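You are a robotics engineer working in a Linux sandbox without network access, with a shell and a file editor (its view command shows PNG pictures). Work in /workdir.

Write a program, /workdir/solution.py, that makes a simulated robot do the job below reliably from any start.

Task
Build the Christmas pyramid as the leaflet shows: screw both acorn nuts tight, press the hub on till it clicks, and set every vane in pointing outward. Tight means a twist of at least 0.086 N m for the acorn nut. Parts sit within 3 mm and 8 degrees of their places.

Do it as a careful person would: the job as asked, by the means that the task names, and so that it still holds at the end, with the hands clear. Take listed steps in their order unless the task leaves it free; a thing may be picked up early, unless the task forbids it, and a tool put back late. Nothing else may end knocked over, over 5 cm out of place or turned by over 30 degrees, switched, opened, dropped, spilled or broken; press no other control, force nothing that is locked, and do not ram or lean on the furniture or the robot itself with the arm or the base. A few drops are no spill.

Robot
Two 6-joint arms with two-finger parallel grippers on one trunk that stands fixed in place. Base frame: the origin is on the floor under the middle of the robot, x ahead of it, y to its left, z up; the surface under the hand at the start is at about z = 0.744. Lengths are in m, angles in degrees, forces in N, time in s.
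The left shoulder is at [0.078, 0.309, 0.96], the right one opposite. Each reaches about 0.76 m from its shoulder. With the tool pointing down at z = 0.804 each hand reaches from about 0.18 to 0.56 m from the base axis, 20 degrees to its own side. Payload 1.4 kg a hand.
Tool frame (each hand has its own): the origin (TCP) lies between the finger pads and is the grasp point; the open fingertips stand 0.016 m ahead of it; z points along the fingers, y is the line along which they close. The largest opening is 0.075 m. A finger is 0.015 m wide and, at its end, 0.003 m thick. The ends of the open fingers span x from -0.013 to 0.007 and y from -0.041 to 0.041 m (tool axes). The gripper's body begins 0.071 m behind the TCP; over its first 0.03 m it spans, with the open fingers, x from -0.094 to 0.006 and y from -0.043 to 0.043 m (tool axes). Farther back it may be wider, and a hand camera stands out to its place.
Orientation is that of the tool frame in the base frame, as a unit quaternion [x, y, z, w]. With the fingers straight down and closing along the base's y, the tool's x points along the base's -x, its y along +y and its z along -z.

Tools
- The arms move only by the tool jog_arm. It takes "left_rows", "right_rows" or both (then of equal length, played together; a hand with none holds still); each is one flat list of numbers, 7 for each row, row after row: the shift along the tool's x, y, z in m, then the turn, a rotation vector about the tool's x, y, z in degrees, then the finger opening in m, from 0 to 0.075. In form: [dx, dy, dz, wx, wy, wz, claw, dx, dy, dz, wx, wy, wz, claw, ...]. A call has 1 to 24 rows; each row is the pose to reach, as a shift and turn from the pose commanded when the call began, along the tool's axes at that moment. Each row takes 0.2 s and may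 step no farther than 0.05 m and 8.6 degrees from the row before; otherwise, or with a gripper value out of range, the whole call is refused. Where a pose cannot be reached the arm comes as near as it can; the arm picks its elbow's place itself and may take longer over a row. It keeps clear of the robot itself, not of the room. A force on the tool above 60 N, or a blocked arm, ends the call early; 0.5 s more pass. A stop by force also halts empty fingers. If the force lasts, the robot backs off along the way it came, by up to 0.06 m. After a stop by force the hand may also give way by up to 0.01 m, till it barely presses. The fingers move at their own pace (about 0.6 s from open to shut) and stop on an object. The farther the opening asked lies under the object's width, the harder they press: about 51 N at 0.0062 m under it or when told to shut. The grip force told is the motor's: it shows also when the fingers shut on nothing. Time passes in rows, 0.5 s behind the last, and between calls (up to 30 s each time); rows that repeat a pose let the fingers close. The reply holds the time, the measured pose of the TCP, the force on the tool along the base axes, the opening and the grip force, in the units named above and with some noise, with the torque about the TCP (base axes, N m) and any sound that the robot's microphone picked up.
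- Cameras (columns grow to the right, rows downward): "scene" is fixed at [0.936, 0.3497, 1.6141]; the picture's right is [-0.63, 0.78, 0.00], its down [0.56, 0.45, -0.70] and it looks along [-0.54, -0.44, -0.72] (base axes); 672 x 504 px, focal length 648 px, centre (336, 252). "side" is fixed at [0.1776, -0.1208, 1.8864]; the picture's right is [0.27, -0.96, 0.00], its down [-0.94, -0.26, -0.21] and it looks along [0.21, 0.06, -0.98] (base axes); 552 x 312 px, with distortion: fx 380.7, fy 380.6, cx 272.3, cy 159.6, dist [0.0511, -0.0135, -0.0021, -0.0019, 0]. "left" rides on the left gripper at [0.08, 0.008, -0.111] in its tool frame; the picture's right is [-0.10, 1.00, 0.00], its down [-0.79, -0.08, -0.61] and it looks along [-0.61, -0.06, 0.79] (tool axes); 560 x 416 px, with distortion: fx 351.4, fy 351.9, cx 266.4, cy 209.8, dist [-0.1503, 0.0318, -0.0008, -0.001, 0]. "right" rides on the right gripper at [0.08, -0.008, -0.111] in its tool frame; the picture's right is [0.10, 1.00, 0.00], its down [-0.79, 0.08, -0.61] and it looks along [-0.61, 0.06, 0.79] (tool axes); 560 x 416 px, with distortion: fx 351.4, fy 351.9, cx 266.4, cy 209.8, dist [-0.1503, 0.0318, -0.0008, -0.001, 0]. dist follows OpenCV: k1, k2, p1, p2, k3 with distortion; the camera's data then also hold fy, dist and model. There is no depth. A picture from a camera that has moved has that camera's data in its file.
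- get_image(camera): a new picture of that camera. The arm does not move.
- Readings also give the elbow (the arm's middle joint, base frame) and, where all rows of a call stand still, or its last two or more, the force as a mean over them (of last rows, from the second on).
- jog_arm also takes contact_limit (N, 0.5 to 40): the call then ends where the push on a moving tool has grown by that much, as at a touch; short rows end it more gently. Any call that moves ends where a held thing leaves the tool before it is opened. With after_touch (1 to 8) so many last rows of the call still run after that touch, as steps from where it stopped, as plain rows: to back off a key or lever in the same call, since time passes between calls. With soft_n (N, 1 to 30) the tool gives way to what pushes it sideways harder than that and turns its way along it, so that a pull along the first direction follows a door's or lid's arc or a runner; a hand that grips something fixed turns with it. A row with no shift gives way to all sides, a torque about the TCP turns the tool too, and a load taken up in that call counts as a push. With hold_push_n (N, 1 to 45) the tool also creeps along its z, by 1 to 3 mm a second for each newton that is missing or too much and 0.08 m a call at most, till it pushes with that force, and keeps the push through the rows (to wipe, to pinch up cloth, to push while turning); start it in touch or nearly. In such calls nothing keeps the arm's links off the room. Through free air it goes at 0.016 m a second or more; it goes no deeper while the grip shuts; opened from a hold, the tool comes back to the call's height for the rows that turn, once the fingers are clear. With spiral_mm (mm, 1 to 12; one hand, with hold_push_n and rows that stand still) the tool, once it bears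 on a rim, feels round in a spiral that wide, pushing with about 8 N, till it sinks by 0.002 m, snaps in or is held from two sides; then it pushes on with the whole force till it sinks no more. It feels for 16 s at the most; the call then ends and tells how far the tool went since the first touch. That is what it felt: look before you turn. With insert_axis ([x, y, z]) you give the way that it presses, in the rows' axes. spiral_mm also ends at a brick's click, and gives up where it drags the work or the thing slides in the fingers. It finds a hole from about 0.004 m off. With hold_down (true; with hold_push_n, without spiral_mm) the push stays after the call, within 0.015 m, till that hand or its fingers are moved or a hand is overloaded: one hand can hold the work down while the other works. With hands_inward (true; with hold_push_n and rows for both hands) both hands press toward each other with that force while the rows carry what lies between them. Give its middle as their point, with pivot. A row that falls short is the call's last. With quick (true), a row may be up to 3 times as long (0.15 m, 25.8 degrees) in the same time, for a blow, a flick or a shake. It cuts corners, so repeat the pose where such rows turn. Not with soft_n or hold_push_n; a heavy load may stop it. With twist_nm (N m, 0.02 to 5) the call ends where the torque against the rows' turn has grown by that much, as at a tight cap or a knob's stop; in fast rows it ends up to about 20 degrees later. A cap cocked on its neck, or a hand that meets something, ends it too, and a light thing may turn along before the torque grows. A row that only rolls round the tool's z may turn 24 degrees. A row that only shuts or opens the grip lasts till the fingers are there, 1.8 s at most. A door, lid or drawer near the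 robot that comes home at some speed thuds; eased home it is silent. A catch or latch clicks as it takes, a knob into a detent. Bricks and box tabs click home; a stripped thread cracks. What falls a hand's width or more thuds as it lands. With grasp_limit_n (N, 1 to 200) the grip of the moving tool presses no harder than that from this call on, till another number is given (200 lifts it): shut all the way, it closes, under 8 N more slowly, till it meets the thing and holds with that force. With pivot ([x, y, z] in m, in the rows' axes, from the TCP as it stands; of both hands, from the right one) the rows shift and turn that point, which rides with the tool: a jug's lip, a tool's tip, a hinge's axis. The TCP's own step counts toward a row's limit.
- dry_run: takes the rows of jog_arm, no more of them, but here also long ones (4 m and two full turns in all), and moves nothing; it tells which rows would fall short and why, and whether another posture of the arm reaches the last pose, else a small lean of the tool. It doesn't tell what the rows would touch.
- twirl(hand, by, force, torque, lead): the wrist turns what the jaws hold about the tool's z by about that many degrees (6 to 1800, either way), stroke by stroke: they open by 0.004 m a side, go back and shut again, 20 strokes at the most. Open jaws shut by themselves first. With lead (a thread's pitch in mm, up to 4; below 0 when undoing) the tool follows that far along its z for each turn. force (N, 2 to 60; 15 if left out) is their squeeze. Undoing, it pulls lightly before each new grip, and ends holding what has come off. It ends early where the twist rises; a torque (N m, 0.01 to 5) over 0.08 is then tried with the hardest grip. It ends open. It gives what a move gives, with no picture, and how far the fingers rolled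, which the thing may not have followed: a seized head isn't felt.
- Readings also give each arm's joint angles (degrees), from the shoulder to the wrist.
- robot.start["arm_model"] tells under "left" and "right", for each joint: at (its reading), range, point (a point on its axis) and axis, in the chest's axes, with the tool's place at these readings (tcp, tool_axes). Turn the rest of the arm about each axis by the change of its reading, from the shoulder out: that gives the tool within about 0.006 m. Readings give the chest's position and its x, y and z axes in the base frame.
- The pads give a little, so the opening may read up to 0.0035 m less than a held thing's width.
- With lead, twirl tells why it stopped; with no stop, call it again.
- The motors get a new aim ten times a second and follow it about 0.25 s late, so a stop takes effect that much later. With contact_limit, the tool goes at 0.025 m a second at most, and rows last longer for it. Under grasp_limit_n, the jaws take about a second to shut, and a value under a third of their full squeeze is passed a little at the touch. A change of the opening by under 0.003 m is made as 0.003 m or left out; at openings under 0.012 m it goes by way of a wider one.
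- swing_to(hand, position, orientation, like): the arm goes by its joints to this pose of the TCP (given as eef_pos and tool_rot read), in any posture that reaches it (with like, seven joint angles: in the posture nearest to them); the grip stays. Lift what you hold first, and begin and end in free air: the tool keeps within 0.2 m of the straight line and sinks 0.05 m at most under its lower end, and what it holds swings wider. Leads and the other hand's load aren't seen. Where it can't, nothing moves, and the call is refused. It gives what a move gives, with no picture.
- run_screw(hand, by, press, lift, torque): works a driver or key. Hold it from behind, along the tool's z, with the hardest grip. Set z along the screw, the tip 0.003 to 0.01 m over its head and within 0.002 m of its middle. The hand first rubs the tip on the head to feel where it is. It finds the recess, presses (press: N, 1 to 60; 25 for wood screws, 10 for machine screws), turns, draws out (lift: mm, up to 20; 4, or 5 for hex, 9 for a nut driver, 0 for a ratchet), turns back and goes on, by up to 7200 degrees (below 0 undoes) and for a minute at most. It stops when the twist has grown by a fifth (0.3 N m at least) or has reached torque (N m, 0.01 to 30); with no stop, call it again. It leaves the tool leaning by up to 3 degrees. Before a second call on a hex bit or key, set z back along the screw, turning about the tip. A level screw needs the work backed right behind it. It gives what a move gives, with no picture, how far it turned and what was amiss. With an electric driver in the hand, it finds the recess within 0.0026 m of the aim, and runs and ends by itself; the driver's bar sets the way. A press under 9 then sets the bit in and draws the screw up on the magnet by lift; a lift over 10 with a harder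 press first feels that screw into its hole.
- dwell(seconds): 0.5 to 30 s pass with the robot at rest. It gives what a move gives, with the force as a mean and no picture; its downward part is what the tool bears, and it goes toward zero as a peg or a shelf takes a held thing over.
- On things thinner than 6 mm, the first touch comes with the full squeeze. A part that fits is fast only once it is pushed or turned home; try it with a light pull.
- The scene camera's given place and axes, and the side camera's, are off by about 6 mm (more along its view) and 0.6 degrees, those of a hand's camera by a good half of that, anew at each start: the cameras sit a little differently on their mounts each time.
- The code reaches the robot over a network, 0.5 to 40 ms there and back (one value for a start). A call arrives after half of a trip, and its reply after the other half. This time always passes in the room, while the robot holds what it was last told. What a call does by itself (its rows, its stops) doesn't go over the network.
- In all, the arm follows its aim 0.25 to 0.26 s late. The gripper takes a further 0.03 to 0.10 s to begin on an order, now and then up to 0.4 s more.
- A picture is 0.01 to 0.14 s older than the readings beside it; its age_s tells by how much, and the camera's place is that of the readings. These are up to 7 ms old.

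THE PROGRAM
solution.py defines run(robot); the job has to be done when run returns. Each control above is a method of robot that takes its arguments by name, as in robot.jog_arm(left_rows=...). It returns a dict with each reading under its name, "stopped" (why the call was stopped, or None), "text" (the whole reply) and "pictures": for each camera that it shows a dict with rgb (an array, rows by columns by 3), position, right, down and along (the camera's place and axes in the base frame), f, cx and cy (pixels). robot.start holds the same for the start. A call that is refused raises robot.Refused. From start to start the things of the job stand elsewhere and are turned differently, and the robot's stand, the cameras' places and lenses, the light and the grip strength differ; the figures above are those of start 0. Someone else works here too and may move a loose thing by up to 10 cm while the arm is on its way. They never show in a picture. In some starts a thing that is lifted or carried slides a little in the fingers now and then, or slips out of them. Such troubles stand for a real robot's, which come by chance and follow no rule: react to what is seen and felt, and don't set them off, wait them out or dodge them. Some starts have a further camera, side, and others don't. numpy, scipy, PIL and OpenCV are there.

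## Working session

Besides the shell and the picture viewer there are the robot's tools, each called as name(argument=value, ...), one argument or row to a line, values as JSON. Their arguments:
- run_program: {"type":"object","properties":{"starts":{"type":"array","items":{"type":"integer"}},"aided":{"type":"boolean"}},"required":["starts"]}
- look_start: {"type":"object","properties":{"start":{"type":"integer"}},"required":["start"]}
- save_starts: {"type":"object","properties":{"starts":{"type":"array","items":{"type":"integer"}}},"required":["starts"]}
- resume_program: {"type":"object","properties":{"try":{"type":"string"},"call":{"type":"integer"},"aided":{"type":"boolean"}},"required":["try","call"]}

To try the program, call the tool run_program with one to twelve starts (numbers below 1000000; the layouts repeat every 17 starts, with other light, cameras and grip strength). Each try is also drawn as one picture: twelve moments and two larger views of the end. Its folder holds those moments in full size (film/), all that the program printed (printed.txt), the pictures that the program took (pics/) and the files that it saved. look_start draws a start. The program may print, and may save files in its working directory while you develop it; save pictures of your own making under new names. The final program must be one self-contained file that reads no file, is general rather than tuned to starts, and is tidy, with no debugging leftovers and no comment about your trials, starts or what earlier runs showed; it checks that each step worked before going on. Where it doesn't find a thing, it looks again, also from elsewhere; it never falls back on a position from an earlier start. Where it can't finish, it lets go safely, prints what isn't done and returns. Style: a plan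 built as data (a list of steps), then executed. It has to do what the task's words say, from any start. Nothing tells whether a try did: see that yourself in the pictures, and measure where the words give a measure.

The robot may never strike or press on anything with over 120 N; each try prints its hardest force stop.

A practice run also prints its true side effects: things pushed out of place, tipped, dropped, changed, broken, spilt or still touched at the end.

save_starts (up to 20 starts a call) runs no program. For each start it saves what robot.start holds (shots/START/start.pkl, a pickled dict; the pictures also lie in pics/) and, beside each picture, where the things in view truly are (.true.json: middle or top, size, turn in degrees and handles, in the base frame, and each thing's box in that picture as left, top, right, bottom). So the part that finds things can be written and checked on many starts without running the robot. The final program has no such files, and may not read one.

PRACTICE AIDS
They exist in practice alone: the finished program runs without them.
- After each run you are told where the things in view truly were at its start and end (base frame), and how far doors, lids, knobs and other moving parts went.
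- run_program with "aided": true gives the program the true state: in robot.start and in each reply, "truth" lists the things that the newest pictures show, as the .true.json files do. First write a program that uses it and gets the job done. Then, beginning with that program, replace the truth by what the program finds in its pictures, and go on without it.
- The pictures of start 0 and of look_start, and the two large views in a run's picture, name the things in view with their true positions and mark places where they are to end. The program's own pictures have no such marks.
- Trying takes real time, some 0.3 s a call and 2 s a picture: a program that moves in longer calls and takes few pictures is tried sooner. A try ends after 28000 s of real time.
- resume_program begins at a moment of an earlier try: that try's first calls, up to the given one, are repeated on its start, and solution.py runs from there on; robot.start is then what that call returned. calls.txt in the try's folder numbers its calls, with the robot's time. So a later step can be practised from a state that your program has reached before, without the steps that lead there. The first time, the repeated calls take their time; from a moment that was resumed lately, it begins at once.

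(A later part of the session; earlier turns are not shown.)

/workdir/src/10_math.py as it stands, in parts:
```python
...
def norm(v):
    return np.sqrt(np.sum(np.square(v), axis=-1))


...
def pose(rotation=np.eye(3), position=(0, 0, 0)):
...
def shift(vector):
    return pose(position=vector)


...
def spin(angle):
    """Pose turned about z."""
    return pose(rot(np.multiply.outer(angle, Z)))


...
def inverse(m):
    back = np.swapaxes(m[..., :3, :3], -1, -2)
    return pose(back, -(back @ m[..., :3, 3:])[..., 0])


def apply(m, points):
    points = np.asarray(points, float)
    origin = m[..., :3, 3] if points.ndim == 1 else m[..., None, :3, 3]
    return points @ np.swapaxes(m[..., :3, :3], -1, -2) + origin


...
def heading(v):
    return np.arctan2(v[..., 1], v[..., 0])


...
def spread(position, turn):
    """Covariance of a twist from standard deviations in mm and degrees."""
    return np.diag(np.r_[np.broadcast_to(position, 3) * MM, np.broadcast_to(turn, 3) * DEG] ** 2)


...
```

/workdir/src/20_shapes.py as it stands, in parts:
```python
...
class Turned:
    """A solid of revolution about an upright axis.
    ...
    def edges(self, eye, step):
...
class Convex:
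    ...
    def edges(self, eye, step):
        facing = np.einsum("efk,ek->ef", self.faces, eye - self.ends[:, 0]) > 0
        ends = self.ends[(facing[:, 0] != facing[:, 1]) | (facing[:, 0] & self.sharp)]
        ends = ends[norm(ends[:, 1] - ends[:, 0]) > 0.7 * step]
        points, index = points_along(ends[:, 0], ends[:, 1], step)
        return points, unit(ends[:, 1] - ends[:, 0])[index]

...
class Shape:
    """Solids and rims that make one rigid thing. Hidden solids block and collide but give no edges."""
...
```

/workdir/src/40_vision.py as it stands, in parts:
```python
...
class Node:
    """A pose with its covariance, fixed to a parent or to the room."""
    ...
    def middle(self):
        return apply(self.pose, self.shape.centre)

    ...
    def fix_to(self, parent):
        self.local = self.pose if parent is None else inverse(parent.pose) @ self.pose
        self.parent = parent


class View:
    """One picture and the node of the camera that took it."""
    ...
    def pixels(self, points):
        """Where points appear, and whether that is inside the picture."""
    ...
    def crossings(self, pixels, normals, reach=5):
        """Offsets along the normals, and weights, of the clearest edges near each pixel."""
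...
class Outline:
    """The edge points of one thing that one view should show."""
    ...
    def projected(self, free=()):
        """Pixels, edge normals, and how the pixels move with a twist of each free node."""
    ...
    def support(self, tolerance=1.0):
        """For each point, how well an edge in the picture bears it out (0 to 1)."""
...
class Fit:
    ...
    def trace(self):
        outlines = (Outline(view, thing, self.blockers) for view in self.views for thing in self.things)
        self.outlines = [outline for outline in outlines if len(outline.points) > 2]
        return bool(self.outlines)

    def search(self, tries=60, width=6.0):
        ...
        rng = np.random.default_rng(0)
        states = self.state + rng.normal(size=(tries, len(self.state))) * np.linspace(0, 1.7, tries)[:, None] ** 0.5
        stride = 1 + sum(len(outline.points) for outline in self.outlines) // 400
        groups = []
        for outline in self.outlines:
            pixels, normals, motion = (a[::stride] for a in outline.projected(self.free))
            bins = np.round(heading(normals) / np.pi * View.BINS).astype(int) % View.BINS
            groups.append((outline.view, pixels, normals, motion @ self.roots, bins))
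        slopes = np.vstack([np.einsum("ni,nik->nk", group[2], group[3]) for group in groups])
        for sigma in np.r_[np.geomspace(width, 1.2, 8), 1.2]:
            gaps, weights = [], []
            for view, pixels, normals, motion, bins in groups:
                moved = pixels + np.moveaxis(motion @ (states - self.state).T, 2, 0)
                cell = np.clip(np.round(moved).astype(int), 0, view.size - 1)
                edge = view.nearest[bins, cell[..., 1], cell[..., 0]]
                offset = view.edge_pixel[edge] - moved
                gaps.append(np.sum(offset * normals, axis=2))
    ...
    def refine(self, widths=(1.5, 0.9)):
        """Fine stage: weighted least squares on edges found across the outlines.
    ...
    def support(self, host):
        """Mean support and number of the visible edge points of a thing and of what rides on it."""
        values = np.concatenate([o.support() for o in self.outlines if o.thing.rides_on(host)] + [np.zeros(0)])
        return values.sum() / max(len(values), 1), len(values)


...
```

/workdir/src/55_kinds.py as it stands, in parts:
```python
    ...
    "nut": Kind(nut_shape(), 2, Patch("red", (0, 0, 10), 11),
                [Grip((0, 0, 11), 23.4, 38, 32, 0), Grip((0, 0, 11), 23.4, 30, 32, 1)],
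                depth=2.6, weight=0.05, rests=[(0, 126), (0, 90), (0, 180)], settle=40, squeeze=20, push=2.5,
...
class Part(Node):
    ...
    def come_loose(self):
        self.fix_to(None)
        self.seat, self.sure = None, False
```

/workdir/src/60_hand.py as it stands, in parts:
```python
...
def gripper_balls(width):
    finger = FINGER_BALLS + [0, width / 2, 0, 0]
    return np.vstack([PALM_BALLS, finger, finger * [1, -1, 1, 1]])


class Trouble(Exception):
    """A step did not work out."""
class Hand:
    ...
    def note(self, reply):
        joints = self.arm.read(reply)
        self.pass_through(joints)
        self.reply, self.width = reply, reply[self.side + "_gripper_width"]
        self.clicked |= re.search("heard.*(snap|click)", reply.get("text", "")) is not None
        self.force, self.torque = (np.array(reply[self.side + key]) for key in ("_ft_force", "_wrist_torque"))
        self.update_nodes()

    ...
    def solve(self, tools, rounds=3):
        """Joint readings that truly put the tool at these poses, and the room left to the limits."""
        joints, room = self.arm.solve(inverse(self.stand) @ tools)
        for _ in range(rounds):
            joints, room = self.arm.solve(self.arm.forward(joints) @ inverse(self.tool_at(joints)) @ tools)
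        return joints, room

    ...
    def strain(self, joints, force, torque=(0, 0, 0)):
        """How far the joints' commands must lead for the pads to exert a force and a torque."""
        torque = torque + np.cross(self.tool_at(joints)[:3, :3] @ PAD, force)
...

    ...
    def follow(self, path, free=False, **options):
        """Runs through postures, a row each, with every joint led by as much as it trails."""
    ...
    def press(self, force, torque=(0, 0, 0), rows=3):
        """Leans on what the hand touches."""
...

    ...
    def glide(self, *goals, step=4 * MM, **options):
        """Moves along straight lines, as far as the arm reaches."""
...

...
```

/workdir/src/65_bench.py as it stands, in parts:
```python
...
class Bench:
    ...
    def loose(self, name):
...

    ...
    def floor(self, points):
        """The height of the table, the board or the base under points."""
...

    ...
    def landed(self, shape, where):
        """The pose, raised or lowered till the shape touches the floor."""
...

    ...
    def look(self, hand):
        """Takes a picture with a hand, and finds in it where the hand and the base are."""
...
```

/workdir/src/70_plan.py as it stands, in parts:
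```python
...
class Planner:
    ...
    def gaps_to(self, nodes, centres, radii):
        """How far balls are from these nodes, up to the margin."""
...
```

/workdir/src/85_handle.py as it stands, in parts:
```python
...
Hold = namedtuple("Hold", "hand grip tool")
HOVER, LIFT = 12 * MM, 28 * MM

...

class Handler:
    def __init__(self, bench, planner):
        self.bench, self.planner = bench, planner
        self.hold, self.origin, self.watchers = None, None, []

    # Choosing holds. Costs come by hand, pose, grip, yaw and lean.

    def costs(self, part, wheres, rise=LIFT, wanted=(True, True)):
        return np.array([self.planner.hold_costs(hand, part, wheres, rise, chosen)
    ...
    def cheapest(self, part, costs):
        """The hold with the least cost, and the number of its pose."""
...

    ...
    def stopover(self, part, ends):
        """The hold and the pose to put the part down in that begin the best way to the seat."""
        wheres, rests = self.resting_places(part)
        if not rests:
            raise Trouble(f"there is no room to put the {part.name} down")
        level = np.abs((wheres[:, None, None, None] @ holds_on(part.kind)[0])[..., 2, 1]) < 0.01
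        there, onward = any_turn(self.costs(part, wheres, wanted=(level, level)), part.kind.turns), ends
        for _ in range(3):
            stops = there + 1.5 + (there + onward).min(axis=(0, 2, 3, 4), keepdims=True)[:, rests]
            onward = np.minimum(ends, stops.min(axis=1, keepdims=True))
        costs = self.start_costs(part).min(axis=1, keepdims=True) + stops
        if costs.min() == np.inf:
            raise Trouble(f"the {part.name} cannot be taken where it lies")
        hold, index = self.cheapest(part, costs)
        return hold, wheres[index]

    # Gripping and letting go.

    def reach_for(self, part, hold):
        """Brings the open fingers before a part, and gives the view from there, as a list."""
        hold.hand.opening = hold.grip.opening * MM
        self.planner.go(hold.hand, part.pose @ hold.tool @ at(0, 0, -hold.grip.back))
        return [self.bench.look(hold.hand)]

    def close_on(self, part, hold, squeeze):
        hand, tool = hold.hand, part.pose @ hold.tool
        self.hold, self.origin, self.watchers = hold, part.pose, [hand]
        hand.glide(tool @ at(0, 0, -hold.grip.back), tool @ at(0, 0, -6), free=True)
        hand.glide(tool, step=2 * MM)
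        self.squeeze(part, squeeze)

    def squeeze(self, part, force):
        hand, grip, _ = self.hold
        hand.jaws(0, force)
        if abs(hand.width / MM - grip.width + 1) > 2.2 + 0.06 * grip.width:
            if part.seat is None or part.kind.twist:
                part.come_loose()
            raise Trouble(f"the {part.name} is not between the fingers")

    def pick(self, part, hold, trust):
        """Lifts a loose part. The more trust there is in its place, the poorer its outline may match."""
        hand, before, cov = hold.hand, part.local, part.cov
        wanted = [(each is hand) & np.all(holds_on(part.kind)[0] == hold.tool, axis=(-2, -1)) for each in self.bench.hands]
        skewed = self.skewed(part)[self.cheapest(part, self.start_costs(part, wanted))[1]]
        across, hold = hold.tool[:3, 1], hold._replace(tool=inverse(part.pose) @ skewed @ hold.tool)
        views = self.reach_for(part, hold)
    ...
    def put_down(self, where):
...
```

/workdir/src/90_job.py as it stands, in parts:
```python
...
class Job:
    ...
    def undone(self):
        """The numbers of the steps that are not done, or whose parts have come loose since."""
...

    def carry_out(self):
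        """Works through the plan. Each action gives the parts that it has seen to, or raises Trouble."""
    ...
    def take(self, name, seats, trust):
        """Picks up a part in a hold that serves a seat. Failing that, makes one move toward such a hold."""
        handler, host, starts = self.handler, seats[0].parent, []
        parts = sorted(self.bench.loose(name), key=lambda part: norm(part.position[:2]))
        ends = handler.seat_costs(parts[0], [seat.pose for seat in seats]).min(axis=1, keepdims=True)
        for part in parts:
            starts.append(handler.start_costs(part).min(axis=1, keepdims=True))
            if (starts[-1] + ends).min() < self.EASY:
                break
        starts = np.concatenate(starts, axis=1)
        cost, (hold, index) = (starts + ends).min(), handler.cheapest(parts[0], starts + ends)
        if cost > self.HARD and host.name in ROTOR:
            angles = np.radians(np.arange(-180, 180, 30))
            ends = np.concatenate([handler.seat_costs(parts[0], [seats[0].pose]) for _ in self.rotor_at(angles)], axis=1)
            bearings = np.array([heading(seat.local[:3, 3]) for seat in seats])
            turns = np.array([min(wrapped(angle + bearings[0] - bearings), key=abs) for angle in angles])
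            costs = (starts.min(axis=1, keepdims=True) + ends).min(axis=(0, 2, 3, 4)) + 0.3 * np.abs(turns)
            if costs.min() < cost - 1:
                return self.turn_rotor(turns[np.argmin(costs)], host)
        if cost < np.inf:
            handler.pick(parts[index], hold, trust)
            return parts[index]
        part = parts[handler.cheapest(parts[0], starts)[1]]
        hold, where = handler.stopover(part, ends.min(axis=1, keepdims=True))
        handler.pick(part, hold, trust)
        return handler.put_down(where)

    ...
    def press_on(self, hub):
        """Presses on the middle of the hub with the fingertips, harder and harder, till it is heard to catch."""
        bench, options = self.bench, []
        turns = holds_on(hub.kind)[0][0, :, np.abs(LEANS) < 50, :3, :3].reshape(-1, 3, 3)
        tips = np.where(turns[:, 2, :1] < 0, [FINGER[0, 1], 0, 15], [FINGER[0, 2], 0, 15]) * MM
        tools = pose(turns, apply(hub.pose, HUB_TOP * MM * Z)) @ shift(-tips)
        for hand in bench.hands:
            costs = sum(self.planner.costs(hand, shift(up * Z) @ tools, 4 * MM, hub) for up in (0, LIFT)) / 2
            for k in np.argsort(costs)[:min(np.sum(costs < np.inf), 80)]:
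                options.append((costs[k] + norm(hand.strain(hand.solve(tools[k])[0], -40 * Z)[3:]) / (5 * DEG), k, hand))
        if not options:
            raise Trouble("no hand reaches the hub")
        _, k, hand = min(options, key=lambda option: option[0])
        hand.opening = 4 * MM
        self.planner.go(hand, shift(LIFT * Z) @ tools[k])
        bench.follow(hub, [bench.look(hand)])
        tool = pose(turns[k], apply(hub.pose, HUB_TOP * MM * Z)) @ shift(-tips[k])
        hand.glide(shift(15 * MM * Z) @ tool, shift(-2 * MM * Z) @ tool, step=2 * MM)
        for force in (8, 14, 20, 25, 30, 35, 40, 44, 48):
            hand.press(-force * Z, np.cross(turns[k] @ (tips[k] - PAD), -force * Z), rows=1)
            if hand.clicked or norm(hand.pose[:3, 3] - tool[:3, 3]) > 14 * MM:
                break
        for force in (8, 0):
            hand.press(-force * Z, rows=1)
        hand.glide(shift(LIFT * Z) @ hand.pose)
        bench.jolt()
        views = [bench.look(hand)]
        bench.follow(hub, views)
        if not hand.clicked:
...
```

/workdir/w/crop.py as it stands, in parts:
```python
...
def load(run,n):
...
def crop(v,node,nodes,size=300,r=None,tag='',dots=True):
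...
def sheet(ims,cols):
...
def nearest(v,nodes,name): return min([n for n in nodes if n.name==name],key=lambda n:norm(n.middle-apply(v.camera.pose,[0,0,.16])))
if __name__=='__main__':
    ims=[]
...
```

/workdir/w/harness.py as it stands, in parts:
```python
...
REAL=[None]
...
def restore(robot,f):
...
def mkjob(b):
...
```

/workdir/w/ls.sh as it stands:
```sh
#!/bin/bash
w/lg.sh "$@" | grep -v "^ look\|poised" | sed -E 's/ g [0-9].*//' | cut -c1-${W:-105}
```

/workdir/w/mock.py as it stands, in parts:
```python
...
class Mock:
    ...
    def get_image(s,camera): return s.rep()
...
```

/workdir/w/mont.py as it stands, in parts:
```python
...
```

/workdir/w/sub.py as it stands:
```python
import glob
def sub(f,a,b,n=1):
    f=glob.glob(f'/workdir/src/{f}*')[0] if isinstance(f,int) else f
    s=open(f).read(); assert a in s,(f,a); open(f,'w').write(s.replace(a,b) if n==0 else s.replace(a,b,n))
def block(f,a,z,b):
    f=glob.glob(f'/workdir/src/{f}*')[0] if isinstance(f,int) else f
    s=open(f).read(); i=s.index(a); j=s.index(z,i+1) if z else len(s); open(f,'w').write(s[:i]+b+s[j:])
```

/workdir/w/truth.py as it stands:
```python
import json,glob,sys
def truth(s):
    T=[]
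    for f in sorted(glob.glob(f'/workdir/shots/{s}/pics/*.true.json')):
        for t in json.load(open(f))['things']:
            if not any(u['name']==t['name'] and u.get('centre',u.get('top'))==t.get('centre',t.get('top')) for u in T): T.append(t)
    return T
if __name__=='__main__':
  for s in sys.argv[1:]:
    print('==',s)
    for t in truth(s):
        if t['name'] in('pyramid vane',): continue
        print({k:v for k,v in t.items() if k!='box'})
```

run_program(
  starts=[34],
)

```text
start 34: the program ran to its end; ended at 5 s after 3 calls; force stops 0; side effects: none; picture: runs/032_start34/film.png
truly, at the start (base frame, m): carousel with spindle middle [0.526, 0.007, 0.835], turned -171.0 degrees; turned angel middle [0.485, 0.249, 0.769], turned -110.0 degrees; turned spruce middle [0.336, 0.182, 0.781], turned 5.0 degrees; turned pillar middle [0.557, 0.122, 0.829], turned -96.0 degrees; turned pillar middle [0.563, 0.182, 0.829], turned -96.0 degrees; cross beam middle [0.28, -0.152, 0.769], turned -96.0 degrees; pyramid vane middle [0.472, -0.351, 0.782], turned -6.0 degrees; pyramid vane middle [0.464, -0.431, 0.782], turned -6.0 degrees; pyramid vane middle [0.456, -0.511, 0.782], turned -6.0 degrees; pyramid vane middle [0.322, -0.337, 0.782], turned -6.0 degrees; pyramid vane middle [0.314, -0.416, 0.782], turned -6.0 degrees; pyramid vane middle [0.307, -0.496, 0.782], turned -6.0 degrees; wax tea light middle [0.341, 0.044, 0.764], turned 177.0 degrees; wax tea light middle [0.269, 0.069, 0.76], turned -146.0 degrees; wax tea light middle [0.332, 0.135, 0.764], turned -96.0 degrees; wax tea light middle [0.336, 0.26, 0.759], turned -126.0 degrees
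truly, at the end (base frame, m): carousel with spindle middle [0.526, 0.007, 0.835], turned -171.0 degrees; turned angel middle [0.485, 0.249, 0.769], turned -110.0 degrees; turned spruce middle [0.336, 0.182, 0.781], turned 5.0 degrees; turned pillar middle [0.557, 0.122, 0.829], turned -96.0 degrees; turned pillar middle [0.563, 0.182, 0.829], turned -96.0 degrees; cross beam middle [0.28, -0.152, 0.769], turned -96.0 degrees; pyramid vane middle [0.472, -0.351, 0.782], turned -6.0 degrees; pyramid vane middle [0.464, -0.431, 0.782], turned -6.0 degrees; pyramid vane middle [0.456, -0.511, 0.782], turned -6.0 degrees; pyramid vane middle [0.322, -0.337, 0.782], turned -6.0 degrees; pyramid vane middle [0.314, -0.416, 0.782], turned -6.0 degrees; pyramid vane middle [0.307, -0.496, 0.782], turned -6.0 degrees; wax tea light middle [0.341, 0.044, 0.764], turned 177.0 degrees; wax tea light middle [0.269, 0.069, 0.76], turned -146.0 degrees; wax tea light middle [0.332, 0.135, 0.764], turned -96.0 degrees; wax tea light middle [0.336, 0.26, 0.759], turned -126.0 degrees
```

```bash
cd /workdir && tail -5 runs/032_start34/log.txt; cd w; python -c "
from sub import *
sub(65,'''        reply = self.robot.get_image(camera=hand.side)
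        view = View(reply[\"pictures\"][hand.side], None)
        hand.note(reply)
''','''        view = View(self.robot.get_image(camera=hand.side)[\"pictures\"][hand.side], None)
''')
from harness import *
b=gripper_balls(0)/MM
for k in(23,24,27,90,103): print(k,b[k])
print(len(b),len(PALM_BALLS))
"; grep -n "inspect nut" -A4 ../runs/031_start36/log.txt | cut -c1-100 | head -30; grep -n "inspect nut" -A4 ../runs/031_start40/log.txt | cut -c1-100| head -20
```

```text
  File "/workdir/src/30_arm.py", line 81, in read
    joints = np.radians(reply[self.side + "_joint angles"])[self.moving]
                        ~~~~~^^^^^^^^^^^^^^^^^^^^^^^^^^^^^
KeyError: 'right_joint angles'
END wall 5 cpu 2
23 [  87.    0. -120.   28.]
24 [-4.8  1.8 14.   1.8]
27 [ 4.8  1.8 14.   1.8]
90 [-4.8 -1.8 14.   1.8]
103 [ 4.34 -2.44  6.    2.44]
156 24
31: inspect nut [-60. 280.   2.] tilt 0
32-  look 32 l q 0.75 [ 0.4  1.  -0.3  0.1 -0.   0. ] base [-0.1 -0.  -0. ] 
33-  look 34 l q 0.79 [ 0.4 -0.1  0.2 -0.1  0.   0. ] base [0. 0. 0.] 
34-  examine 0.77 nut [-60. 280.   2.] tilt 0
35: inspect nut [-52. 405.  -4.] tilt 40
36-  look 36 l q 0.70 [-0.6 -0.1 -0.1 -0.   0.   0.2] base [ 0. -0.  0.] 
37-  look 38 l q 0.79 [-0.1 -0.9 -0.1 -0.  -0.  -0.2] base [0. 0. 0.] 
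38-  examine 0.73 nut [-57. 407.   4.] tilt 127
39- choose take carousel L pose 0 grip 0 yaw 225 lean -14 cost 0.8
33: inspect nut [-30. 271.   5.] tilt 16
34-  look 28 l q 0.81 [ 0.5 -0.9  0.8 -0.1 -0.2 -0.2] base [-0.1  0.   0.1] 
35-  look 30 l q 0.82 [-0.   1.1 -0.7  0.   0.2  0.1] base [0. 0. 0.] 
36-  examine 0.82 nut [-29. 271.   2.] tilt 0
37: inspect nut [103. 416. -11.] tilt 0
38-  look 33 l q 0.67 [-0.  -0.4  1.2 -0.  -0.3 -0.1] base [0. 0. 0.] 
39-  look 35 l q 0.79 [-2.   1.4 -0.1  0.1  0.2  0.1] base [0. 0. 0.] 
40-  examine 0.73 nut [102. 416. -11.] tilt 0
41- inspect angel [ 25. 424.   4.] tilt 98
```

```bash
cd /workdir/w && cat > e3.py <<'EOF'
from sub import *
sub(55,"[Grip((0, 0, 11), 23.4, 38, 32, 0), Grip((0, 0, 11), 23.4, 30, 32, 1)]","[Grip((0, 0, 11), 23.4, opening, 32, cost) for opening, cost in ((38, 0), (31, 1), (27, 2))]")
sub(85,"class Handler:",'''def fingertips_at(point):
    """Tool poses, turned and leaning in many ways, that have the lowest corner of the shut fingers at a point."""
    turns = spin(np.radians(np.arange(0, 360, 15)))[:, None] @ pose(rot(np.outer(np.arange(-49, 50, 7) * DEG, Y)) @ DOWN)
    turns = turns.reshape(-1, 4, 4)
    tips = np.where(turns[:, 2, :1] < 0, [FINGER[0, 1], 0, 15], [FINGER[0, 2], 0, 15]) * MM
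    return shift(point) @ turns @ shift(-tips)


class Handler:''')
sub(85,'''        """The hold and the pose to put the part down in that begin the best way to the seat."""''','''        """The hold and the pose to put the part down in that begin the best way to the seat, if there is one."""''')
sub(85,'''        if costs.min() == np.inf:
            raise Trouble(f"the {part.name} cannot be taken where it lies")
        hold, index = self.cheapest(part, costs)
        return hold, wheres[index]
''','''        hold, index = self.cheapest(part, costs)
        return (hold, wheres[index]) if costs.min() < np.inf else (None, None)

    def shove(self, part):
        """Pushes a part that cannot be gripped where it lies a little way, to where there is more room."""
        bench, planner, options = self.bench, self.planner, []
        dots, corners = apply(part.pose, part.dots), apply(part.pose, part.shape.corners) - part.middle
        others = [thing for thing in bench.things if thing is not part]
        for way in spin(np.arange(12) * np.pi / 6)[:, :3, 0]:
            track = dots + 3 * MM * Z + np.linspace(0.3, 1, 4)[:, None, None] * SHOVE * way
            onward = self.costs(part, [bench.landed(part.shape, shift(SHOVE * way) @ part.pose)]).min()
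            if onward == np.inf or planner.gaps_to(others, track, 0.0).min() < 0:
                continue
            point = part.middle + way * (np.min(corners @ way) - 7 * MM)
            point[2] = max(point[2] - 3 * MM, bench.floor(point) + 3 * MM)
            tools, stroke = fingertips_at(point), shift((SHOVE + 3 * MM) * way)
            for hand in bench.hands:
                costs = planner.costs(hand, tools, SHUT)
                for stage in (shift(LIFT * Z), stroke):
                    costs[costs < np.inf] += planner.costs(hand, stage @ tools[costs < np.inf], SHUT, part)
                options.append((onward + costs.min() / 3, hand, tools[np.argmin(costs)], stroke))
        cost, hand, tool, stroke = min(options, key=lambda option: option[0], default=[np.inf] * 4)
        part.sure = False
        if cost == np.inf:
            raise Trouble(f"the {part.name} cannot be taken where it lies")
        hand.opening = SHUT
        planner.go(hand, shift(LIFT * Z) @ tool)
        bench.look(hand)
        hand.glide(shift(LIFT * Z) @ tool, tool, stroke @ tool, shift(LIFT * Z) @ stroke @ tool, step=3 * MM)
        part.come_loose()
        part.local = stroke @ part.local
''')
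sub(85,"HOVER, LIFT = 12 * MM, 28 * MM","HOVER, LIFT, SHOVE, SHUT = 12 * MM, 28 * MM, 25 * MM, 4 * MM")
sub(90,'''        handler.pick(part, hold, trust)
        return handler.put_down(where)''','''        if hold is None:
            return handler.shove(part)
        handler.pick(part, hold, trust)
        return handler.put_down(where)''')
block(90,"        bench, options = self.bench, []\n","            if hand.clicked or",'''        bench, options, tools = self.bench, [], fingertips_at(apply(hub.pose, HUB_TOP * MM * Z))
        for hand in bench.hands:
            costs = sum(self.planner.costs(hand, shift(up * Z) @ tools, SHUT, hub) for up in (0, LIFT)) / 2
            for k in np.argsort(costs)[:min(np.sum(costs < np.inf), 80)]:
                give = norm(hand.strain(hand.solve(tools[k])[0], -40 * Z)[3:])
                options.append((costs[k] + give / (5 * DEG), k, hand))
        if not options:
            raise Trouble("no hand reaches the hub")
        _, k, hand = min(options, key=lambda option: option[0])
        hand.opening = SHUT
        self.planner.go(hand, shift(LIFT * Z) @ tools[k])
        bench.follow(hub, [bench.look(hand)])
        top = apply(hub.pose, HUB_TOP * MM * Z)
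        tool = fingertips_at(top)[k]
        hand.glide(shift(15 * MM * Z) @ tool, shift(-2 * MM * Z) @ tool, step=2 * MM)
        for force in (8, 14, 20, 25, 30, 35, 40, 44, 48):
            hand.press(-force * Z, np.cross(top - apply(tool, PAD), -force * Z), rows=1)
''')
EOF
python e3.py; export OMP_NUM_THREADS=1 OPENBLAS_NUM_THREADS=1; cat > t31.py <<'EOF'
from mock import *
for f in sys.argv[2:]:
    b,k=restore(None,f); J=mkjob(b); M=REAL[0]=Mock(b); M.J=J; out.clear(); t=time.process_time()
    J.plan=[s for s in J.plan if s.name==sys.argv[1] and s.action=='set in'][:1]
    L=b.loose(sys.argv[1]); p0=[p.position for p in L]
    S=Handler.shove
    def sh(s,p): a=p.position; S(s,p); print('shoved',(p.position-a)/MM)
    J.handler.shove=lambda p:sh(J.handler,p)
    J.carry_out(); print(f,J.undone(),out,time.process_time()-t)
EOF
python t31.py nut 031_start36/ck_388.pkl 031_start40/ck_507.pkl
```

```text
shoved [-14.    24.25   0.  ]
031_start36/ck_388.pkl [] ['nut:L124/0.7', 'STOP-nut:L124/8.1', 'nut:L92/5.2', '[76 31]'] 14.229462624
shoved [ 0. 28.  0.]
031_start40/ck_507.pkl [] ['nut:L42/1.9', '[75 31]'] 4.155956382000001
```

run_program(
  starts=[34],
)

```text
start 34: the program ran to its end; ended at 248 s after 107 calls; force stops 0; side effects: none; picture: runs/033_start34/film.png
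truly, at the start (base frame, m): carousel with spindle middle [0.526, 0.007, 0.835], turned -171.0 degrees; turned angel middle [0.485, 0.249, 0.769], turned -110.0 degrees; turned spruce middle [0.336, 0.182, 0.781], turned 5.0 degrees; turned pillar middle [0.557, 0.122, 0.829], turned -96.0 degrees; turned pillar middle [0.563, 0.182, 0.829], turned -96.0 degrees; cross beam middle [0.28, -0.152, 0.769], turned -96.0 degrees; pyramid vane middle [0.472, -0.351, 0.782], turned -6.0 degrees; pyramid vane middle [0.464, -0.431, 0.782], turned -6.0 degrees; pyramid vane middle [0.456, -0.511, 0.782], turned -6.0 degrees; pyramid vane middle [0.322, -0.337, 0.782], turned -6.0 degrees; pyramid vane middle [0.314, -0.416, 0.782], turned -6.0 degrees; pyramid vane middle [0.307, -0.496, 0.782], turned -6.0 degrees; wax tea light middle [0.341, 0.044, 0.764], turned 177.0 degrees; wax tea light middle [0.269, 0.069, 0.76], turned -146.0 degrees; wax tea light middle [0.332, 0.135, 0.764], turned -96.0 degrees; wax tea light middle [0.336, 0.26, 0.759], turned -126.0 degrees
truly, at the end (base frame, m): carousel with spindle middle [0.438, -0.167, 0.856], turned -171.0 degrees; turned angel middle [0.485, 0.249, 0.769], turned -110.0 degrees; turned spruce middle [0.434, -0.137, 0.805], turned 25.0 degrees; turned pillar middle [0.557, 0.122, 0.829], turned -96.0 degrees; turned pillar middle [0.563, 0.182, 0.829], turned -96.0 degrees; cross beam middle [0.28, -0.152, 0.769], turned -96.0 degrees; pyramid vane middle [0.472, -0.351, 0.782], turned -6.0 degrees; pyramid vane middle [0.464, -0.431, 0.782], turned -6.0 degrees; pyramid vane middle [0.456, -0.511, 0.782], turned -6.0 degrees; pyramid vane middle [0.322, -0.337, 0.782], turned -6.0 degrees; pyramid vane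 middle [0.314, -0.416, 0.782], turned -6.0 degrees; pyramid vane middle [0.307, -0.496, 0.782], turned -6.0 degrees; wax tea light middle [0.341, 0.044, 0.764], turned 177.0 degrees; wax tea light middle [0.269, 0.069, 0.76], turned -146.0 degrees; wax tea light middle [0.332, 0.135, 0.764], turned -96.0 degrees; wax tea light middle [0.336, 0.26, 0.758], turned -126.0 degrees
```

```bash
cd /workdir && grep -v "examine" runs/033_start34/log.txt | sed -E 's/ g [0-9].*//' | cut -c1-110 | tail -62
```

```text
 inspect tea light [-188.  219.   -4.] tilt 26
  look 29 l q 0.76 [ 0.   0.2 -0.6  0.1 -0.  -0.3] base [0. 0. 0.] 
  look 31 l q 0.85 [-0.8  0.7  0.8  0.2  0.1  0.2] base [-0.2 -0.5  0.2] 
 inspect nut [-60. 280.   1.] tilt 0
  look 33 l q 0.79 [-0.6  0.3 -0.3 -0.2 -0.1  0. ] base [-0.1  0.5  0. ] 
  look 35 l q 0.86 [ 1.  -0.3  0.8  0.  -0.  -0.1] base [0.  0.4 0. ] 
 inspect nut [ 47. 341.   1.] tilt 0
  look 38 l q 0.78 [ 0.5  0.2 -0.7 -0.1 -0.   0. ] base [0.1 0.1 0.2] 
  look 40 l q 0.80 [-1.1 -0.1 -0.3 -0.   0.  -0.1] base [0. 0. 0.] 
 choose take carousel R pose 0 grip 0 yaw 45 lean -21 cost 1.1
  still_there carousel q 0.20 498 [ 5.4  0.8 -0.2 -1.5 -2.6  2.9]
  look 44 r q 0.72 [-3.5 -1.2 -0.1  0.1 -0.2  0. ] base [ 0.  -0.3 -0.1]  DOUBT carousel
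  pick carousel q 0.16 487 [-0.7  3.5  0.2 -0.4 -0.4 -0.9]
set in carousel: the carousel is not where it was
== set in carousel attempt 1 call 44 t 108 wall 92 cpu 17
 inspect carousel [ 71. 182.   0.] tilt 0
  look 47 r q 0.75 [-0.1 -0.  -0.5 -0.1 -0.   0.2] base [-0.2  0.  -0.2] 
  look 49 r q 0.72 [-0.   0.3 -0.4 -0.  -0.  -0.1] base [-0.1 -0.2 -0.1] 
 choose take carousel R pose 0 grip 0 yaw 180 lean -28 cost 2.0
  look 52 r q 0.59 [-0.7 -3.4  0.9 -0.4  0.4 -0.4] base [ 0.4  0.1 -0.1] 
  pick carousel q 0.76 494 [ 1.6  4.7  0.2 -0.4  0.2  0.5]
  grip 56 [-1.1 -0.7 -1.3  0.1  0.2  0.1] w 12.5
  watch 61 2 angle 56 dist 300
  look 62 l q 0.78 [-0.7  0.1 -0.3  0.  -0.1 -0. ] base [-0.2 -0.3  0.1] 
  look 63 r q 0.70 [ 0.2  4.  -2.   0.5 -0.3  0.5] base [ 0.1 -0.2  0.1] 
  sight carousel q 0.79 943 [ 5.5  0.6  1.8 -0.2 -0.4 -0.8] 0.68/352 0.76/591
  sight carousel q 0.79 945 [ 5.6  0.6  1.8 -0.2 -0.4 -0.8] 0.69/352 0.76/593
  poised 68 [-0.2 -0.4 -1.2 -0.1 -0.   0.2]
  lowered 72 True [-0.9 -0.2 -1.4 -0.1  0.2 -0. ] w 12.5
  look 73 l q 0.78 [-0.  -0.1 -0.   0.   0.   0. ] base [-0.3  0.  -0.2] 
  look 74 r q 0.73 [ 1.   0.   1.   0.  -0.1 -0. ] base [ 0.5 -0.7 -0. ] 
  sight carousel q 0.80 946 [ 0.4 -0.1 -0.7  0.3 -0.  -0.1] 0.66/346 0.74/600
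  sight carousel q 0.80 946 [ 0.4 -0.1 -0.7  0.3 -0.  -0.1] 0.66/346 0.74/600
  sits [-0.2  0.4  0.4 -0.1  0.3 -0. ]
  look 77 l q 0.80 [ 0.   0.2  0.1 -0.   0.  -0. ] base [-0.2  0.7 -0. ] 
  look 78 r q 0.75 [ 0.4  0.7 -0.6  0.1  0.1 -0.1] base [0. 0. 0.] 
  still_there carousel q 0.82 835 [ 0.1  0.2  0.4  0.1 -0.  -0. ] 0.83/363 0.79/472
== set in spruce attempt 0 call 78 t 182 wall 173 cpu 22
 choose take spruce L pose 0 grip 0 yaw 15 lean -35 cost 2.1
  look 83 l q 0.86 [ 0.5  0.2 -0.4  0.   0.1  0.3] base [0. 0. 0.] 
  pick spruce q 0.59 119 [-0.1 -0.   0.  -0.   0.   0. ]
  grip 86 [ 0.3  0.3  0.5  0.1 -0.1  0.1] w 21.6
  watch 90 2 angle 65 dist 318
  look 91 r q 0.74 [ 0.5 -0.9  1.5 -0.4  0.1 -0.2] base [-0.  -0.  -0.1] 
  look 92 l q 0.71 [-0.2  0.1  0.8  0.1 -0.3 -0.1] base [-0.  -0.3  0.1] 
  sight spruce q 0.65 177 [-0.5 -0.   0.7 -0.4 -0.7 -0.1] 0.73/63 0.55/114
  sight spruce q 0.65 178 [-0.5 -0.   0.7 -0.2 -0.7 -0.4] 0.74/63 0.55/115
  follow carousel [ 0.   0.1  0.2  0.  -0.  -0.2] [ 0.   0.1 21.2]
  poised 96 [ 0.1  0.3 -2.3  0.1  0.   0.2]
  lowered 98 True [ 0.   0.5 -0.6  0.1 -0.3 -0.1] w 21.6
  look 99 r q 0.70 [-0.1 -0.2  0.1  0.1 -0.1  0. ] base [2.7 2.6 0.1] 
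  look 100 l q 0.67 [ 1.4  1.6  0.2 -0.  -0.1  0.2] base [-1.7 -1.2 -0.1] 
  sight spruce q 0.63 162 [-0.4 -0.   0.7 -0.2  0.4 -0.1] 0.68/49 0.51/113
  sight spruce q 0.60 153 [-0.5  0.1 -0.3  0.5 -3.2  1.2] 0.67/49 0.54/104
  follow carousel [-0.1 -0.3 -0.3 -1.4 -0.7 -2. ] [-0.  -0.2 20.9]
  sits [-0.2  0.6 -0.1  1.2  0.4  0. ]
  look 103 r q 0.70 [-0.1 -0.1  0.1  0.  -0.   0. ] base [ 1.9  0.5 -0.2] 
  look 104 l q 0.71 [-1.4 -0.5 -0.2  0.   0.1  0. ] base [-1.8 -1.5  0.3] 
  follow carousel [-0.4  0.1 -0.1  1.7  0.4  0.1] [-0.4 -0.1 20.9]
  still_there spruce q 0.66 186 [-0.   0.  -0.4  0.4  0.2  0. ] 0.74/71 0.56/115
The pyramid is built.
END wall 241 cpu 28
```

```bash
cd /workdir/w && cat > cb.py <<'EOF'
"""cb.py cols size radius_px name RUN.START:N,N : crops round a thing with all outlines"""
from crop import *
def cropall(v,node,nodes,size,r,tag):
    im=crop(v,node,nodes,size,r,tag,False); c=v.pixels(node.middle[None])[0][0]; s=size/(2*r)
    for t in nodes:
        o=Outline(v,t,nodes)
        if len(o.points):
            for p,q in zip(o.projected()[0],o.support()): cv2.circle(im,tuple(np.round((p-c)*s+size/2).astype(int)),1,(0,255,0) if q>.4 else (0,0,255),-1)
    return im
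if __name__=='__main__':
    ims=[]
    for a in sys.argv[5:]:
        run,ns=a.split(':')
        for n in ns.split(','):
            v,nodes=load(run,n); ims.append(cropall(v,nearest(v,nodes,sys.argv[4].replace('_',' ')),nodes,int(sys.argv[2]),float(sys.argv[3]),run+':'+n))
    sheet(ims,int(sys.argv[1]))
EOF
python cb.py 2 700 170 base 33.34:91,99
```

```text
(no output)
```

View /workdir/w/a.png

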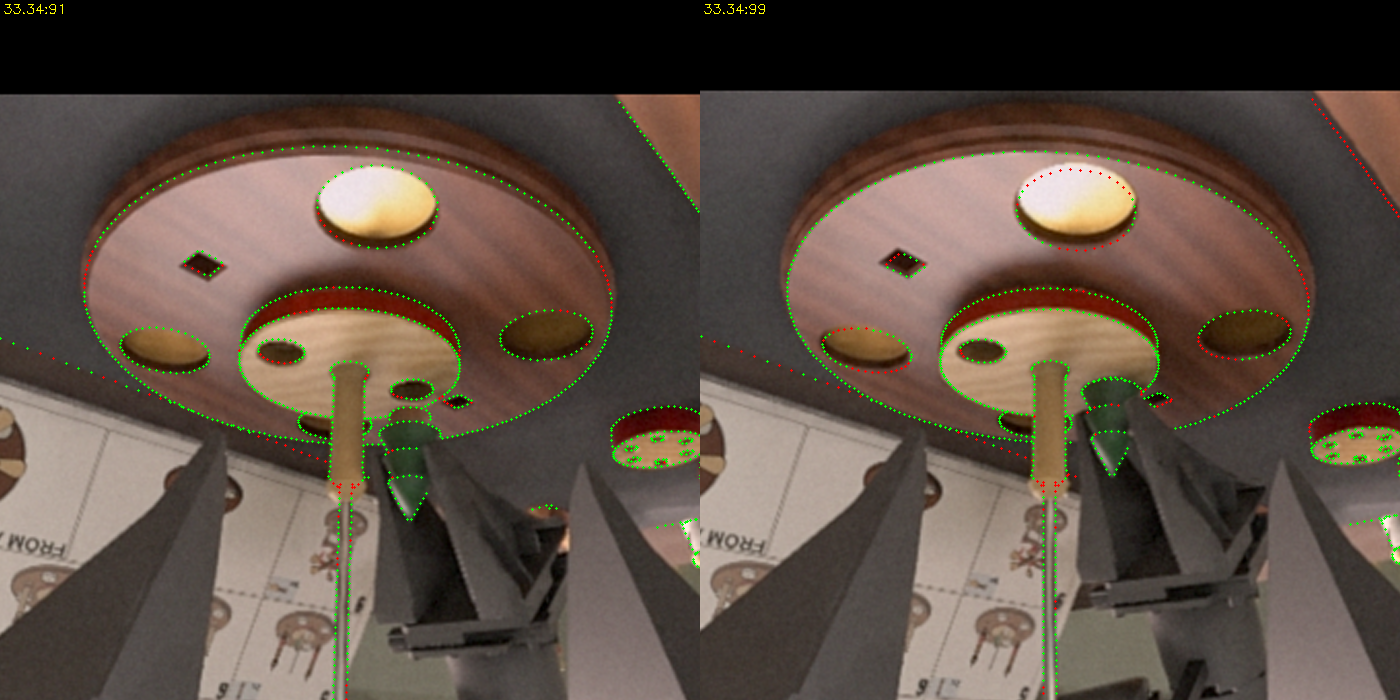

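```bash
cd /workdir/w && export OMP_NUM_THREADS=1 OPENBLAS_NUM_THREADS=1; cat > cal.py <<'EOF'
"""shape calibration over many views with free cameras: params by finite differences"""
from crop import *
def calibrate(data,build,p0,sig,rounds=4,camcov=spread(3,.6),verbose=True,free=lambda th:[]):
    """data: list of (view,things,blockers); build(p)->dict name->Shape"""
    p=np.array(p0,float); sig=np.broadcast_to(sig,p.shape)
    for it in range(rounds):
        S=build(p); dS=[build(p+.02*e) for e in np.eye(len(p))]; H=np.diag(1/sig**2); g=(p0-p)/sig**2; Q=[]
        for v,th,bl in data:
            for t in bl: t.shape=S.get(t.name,t.shape)
            v.camera.cov=camcov; fr=[v.camera]+free(th); f=Fit([v],th,fr,bl); f.SLACK=.05; f.refine(); Q.append(f.quality)
            if f.quality<.5: continue
            f.trace(); A=[];R=[];W=[]
            for o in f.outlines:
                px,n,mo=o.projected(fr); off,w=v.crossings(px,n); k=np.argmax(w*np.exp(-.5*(off/1.2)**2),1); off=off[np.arange(len(k)),k]; w=w[np.arange(len(k)),k]*np.exp(-.5*(off/1.2)**2)
                J=np.zeros((len(px),len(p))); t=o.thing
                if t.name in S:
                    eye=apply(inverse(t.pose),v.camera.position)
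                    from scipy.spatial import cKDTree
                    for j,d in enumerate(dS):
                        a,b=S[t.name].edges(eye,.0007)[0],d[t.name].edges(eye,.0007)[0]
                        ia=cKDTree(a).query(o.points)[1]; ib=cKDTree(b).query(a[ia])[1]; dd=b[ib]-a[ia]; dd-=o.tangents*np.sum(dd*o.tangents,1)[:,None]
                        dd[norm(dd)>.00004]=0
                        J[:,j]=np.sum((v.pixels(apply(t.pose,o.points+dd))[0]-px)*n,1)/.02
                A.append(np.c_[J,np.einsum('ni,nik->nk',n,mo)@f.roots]);R.append(off);W.append(w)
            A,R,W=np.vstack(A),np.concatenate(R),np.concatenate(W); M=(A.T*W)@A; b=(A.T*W)@R; n=len(p); C=np.linalg.inv(M[n:,n:]+np.eye(len(M)-n))
            H=H+M[:n,:n]-M[:n,n:]@C@M[n:,:n]; g=g+b[:n]-M[:n,n:]@C@b[n:]
        p=p+1.3*np.linalg.solve(H,g)
        if verbose: print('q %.3f'%np.mean(Q),np.round(p,2))
    print('sd',np.round(np.sqrt(np.diag(np.linalg.inv(H))),2)); return p
def views_of(run,lo=0,hi=9999):
    r,s=run.split('.'); return [n for n in sorted(int(f[-8:-4]) for f in glob.glob('/workdir/runs/%03d_start%s/v????.pkl'%(int(r),s))) if lo<=n<=hi]
EOF
cat > t32.py <<'EOF'
from cal import *
data=[]
for run,ns in [('33.34',[47,49,62,63,77,78,91,92])]+[(r,views_of(r,40,110)[-7:]) for r in('31.35','31.37','31.43','31.46')]:
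    for n in ns:
        try: v,N=load(run,n)
        except: continue
        base=N[1]; th=N[:2]+[t for t in N if t.name=='carousel' and norm(t.position-base.position-.021*Z)<.003]
        for t in th[2:]: t.local[:3,3]=base.position+.021*Z; t.cov=spread((.5,.5,0),(.5,.5,3))
        base.cov=spread((2,2,0),(0,0,1))
        for t in th[2:]: t.fix_to(base)
        if len(Outline(v,base,N).points)>150: data.append((v,th,N))
print(len(data))
def build(p):
    r,z,cr,cz,cx,cy,hr,hz=p
    pin = Turned([(8.8, BASE_TOP), (8.8, WASHER_TOP, 1), (2.3, WASHER_TOP), (2.3, PIN_TOP)])
    rims = [Rim((0, 0, z), r)] + [Rim((x*cx, y*cy, cz), cr) for x in(-1,1) for y in(-1,1)]+[Rim((0, side * PILLAR_SPAN, hz), hr, 0) for side in (-1, 1)]
    return dict(base=Shape([pin], rims, [Turned([(112, 0), (112, 12), (107, 16)])]))
p=calibrate(data,build,[108,17.5,19.5,17.5,65.4,51.1,5.5,17.5],2,rounds=5)
from cb import cropall
sheet([cropall(v,N[1],N,650,170,'') for v,th,N in data[2:7:4]],2)
EOF
time python t32.py
```

```text
19
q 0.721 [108.01  16.99  19.51  16.86  65.31  51.08   5.32  16.89]
q 0.737 [108.03  16.94  19.55  16.6   65.36  51.16   5.25  16.69]
q 0.740 [108.03  16.93  19.56  16.43  65.41  51.23   5.25  16.57]
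q 0.741 [108.03  16.92  19.56  16.32  65.46  51.29   5.25  16.43]
q 0.741 [108.03  16.92  19.53  16.22  65.51  51.34   5.24  16.29]
sd [0.03 0.03 0.01 0.02 0.03 0.02 0.03 0.08]
real	0m10.734s
user	0m10.250s
sys	0m0.134s
```

View /workdir/w/a.png

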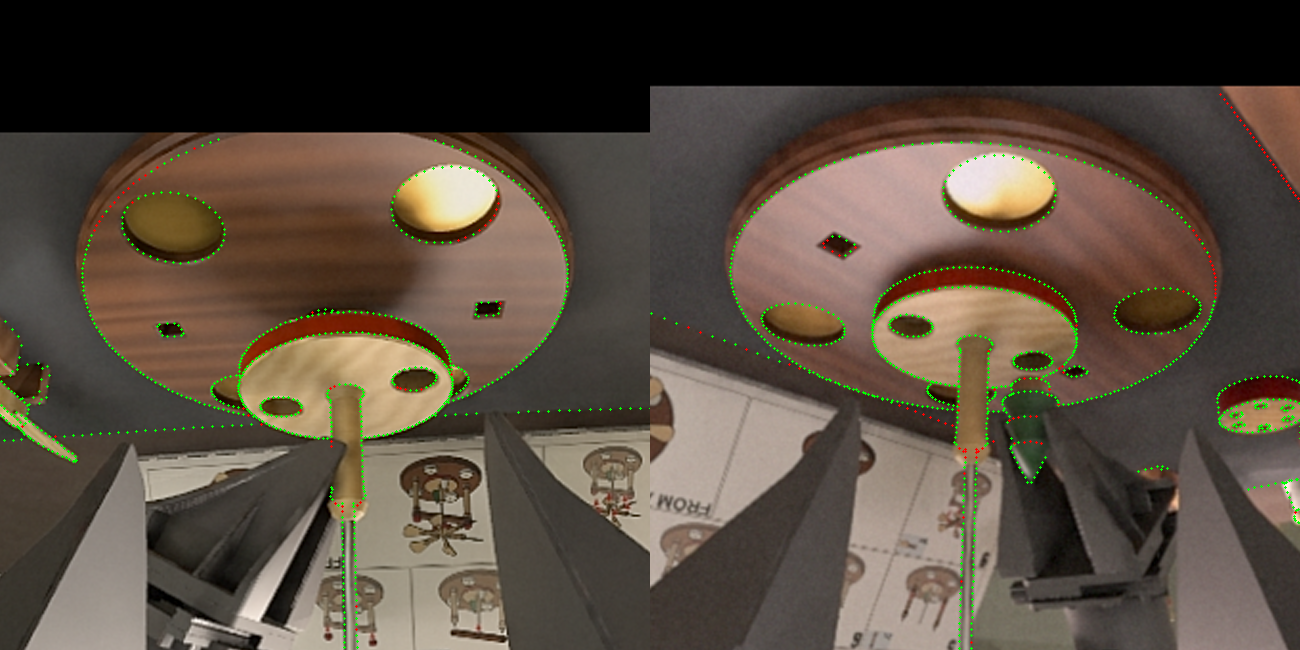

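```bash
cd /workdir/w && cat > t33.py <<'EOF'
from crop import *
ims=[]
for run,n in(('33.34',91),('33.34',62)):
    v,N=load(run,n); base=N[1]; b=heading(v.camera.position-base.position)
    for a in(0,70,110,150):
        d=rot((b+a*DEG)*Z)@X; node=Node(shift(base.position+d*.109+.012*Z),shape=Shape([box((-1,1),(-1,1),(-1,1))]))
        r=20; size=340; im=crop(v,node,N,size,r,'%d %d'%(n,a),False); c=v.pixels(node.middle[None])[0][0]; s=size/2/r
        im=cv2.normalize(im,None,0,255,cv2.NORM_MINMAX)
        for (R,z),col in(((108,17),(0,255,0)),((112,12),(255,255,0)),((112,0),(0,0,255))):
            for p in v.pixels(base.position+z*MM*Z+R*MM*spin(np.arange(0,360,3)*DEG)[:,:3,0])[0]: cv2.circle(im,tuple(np.round((p-c)*s+size/2).astype(int)),1,col,-1)
        ims.append(im)
sheet(ims,4)
EOF
python t33.py
```

```text
(no output)
```

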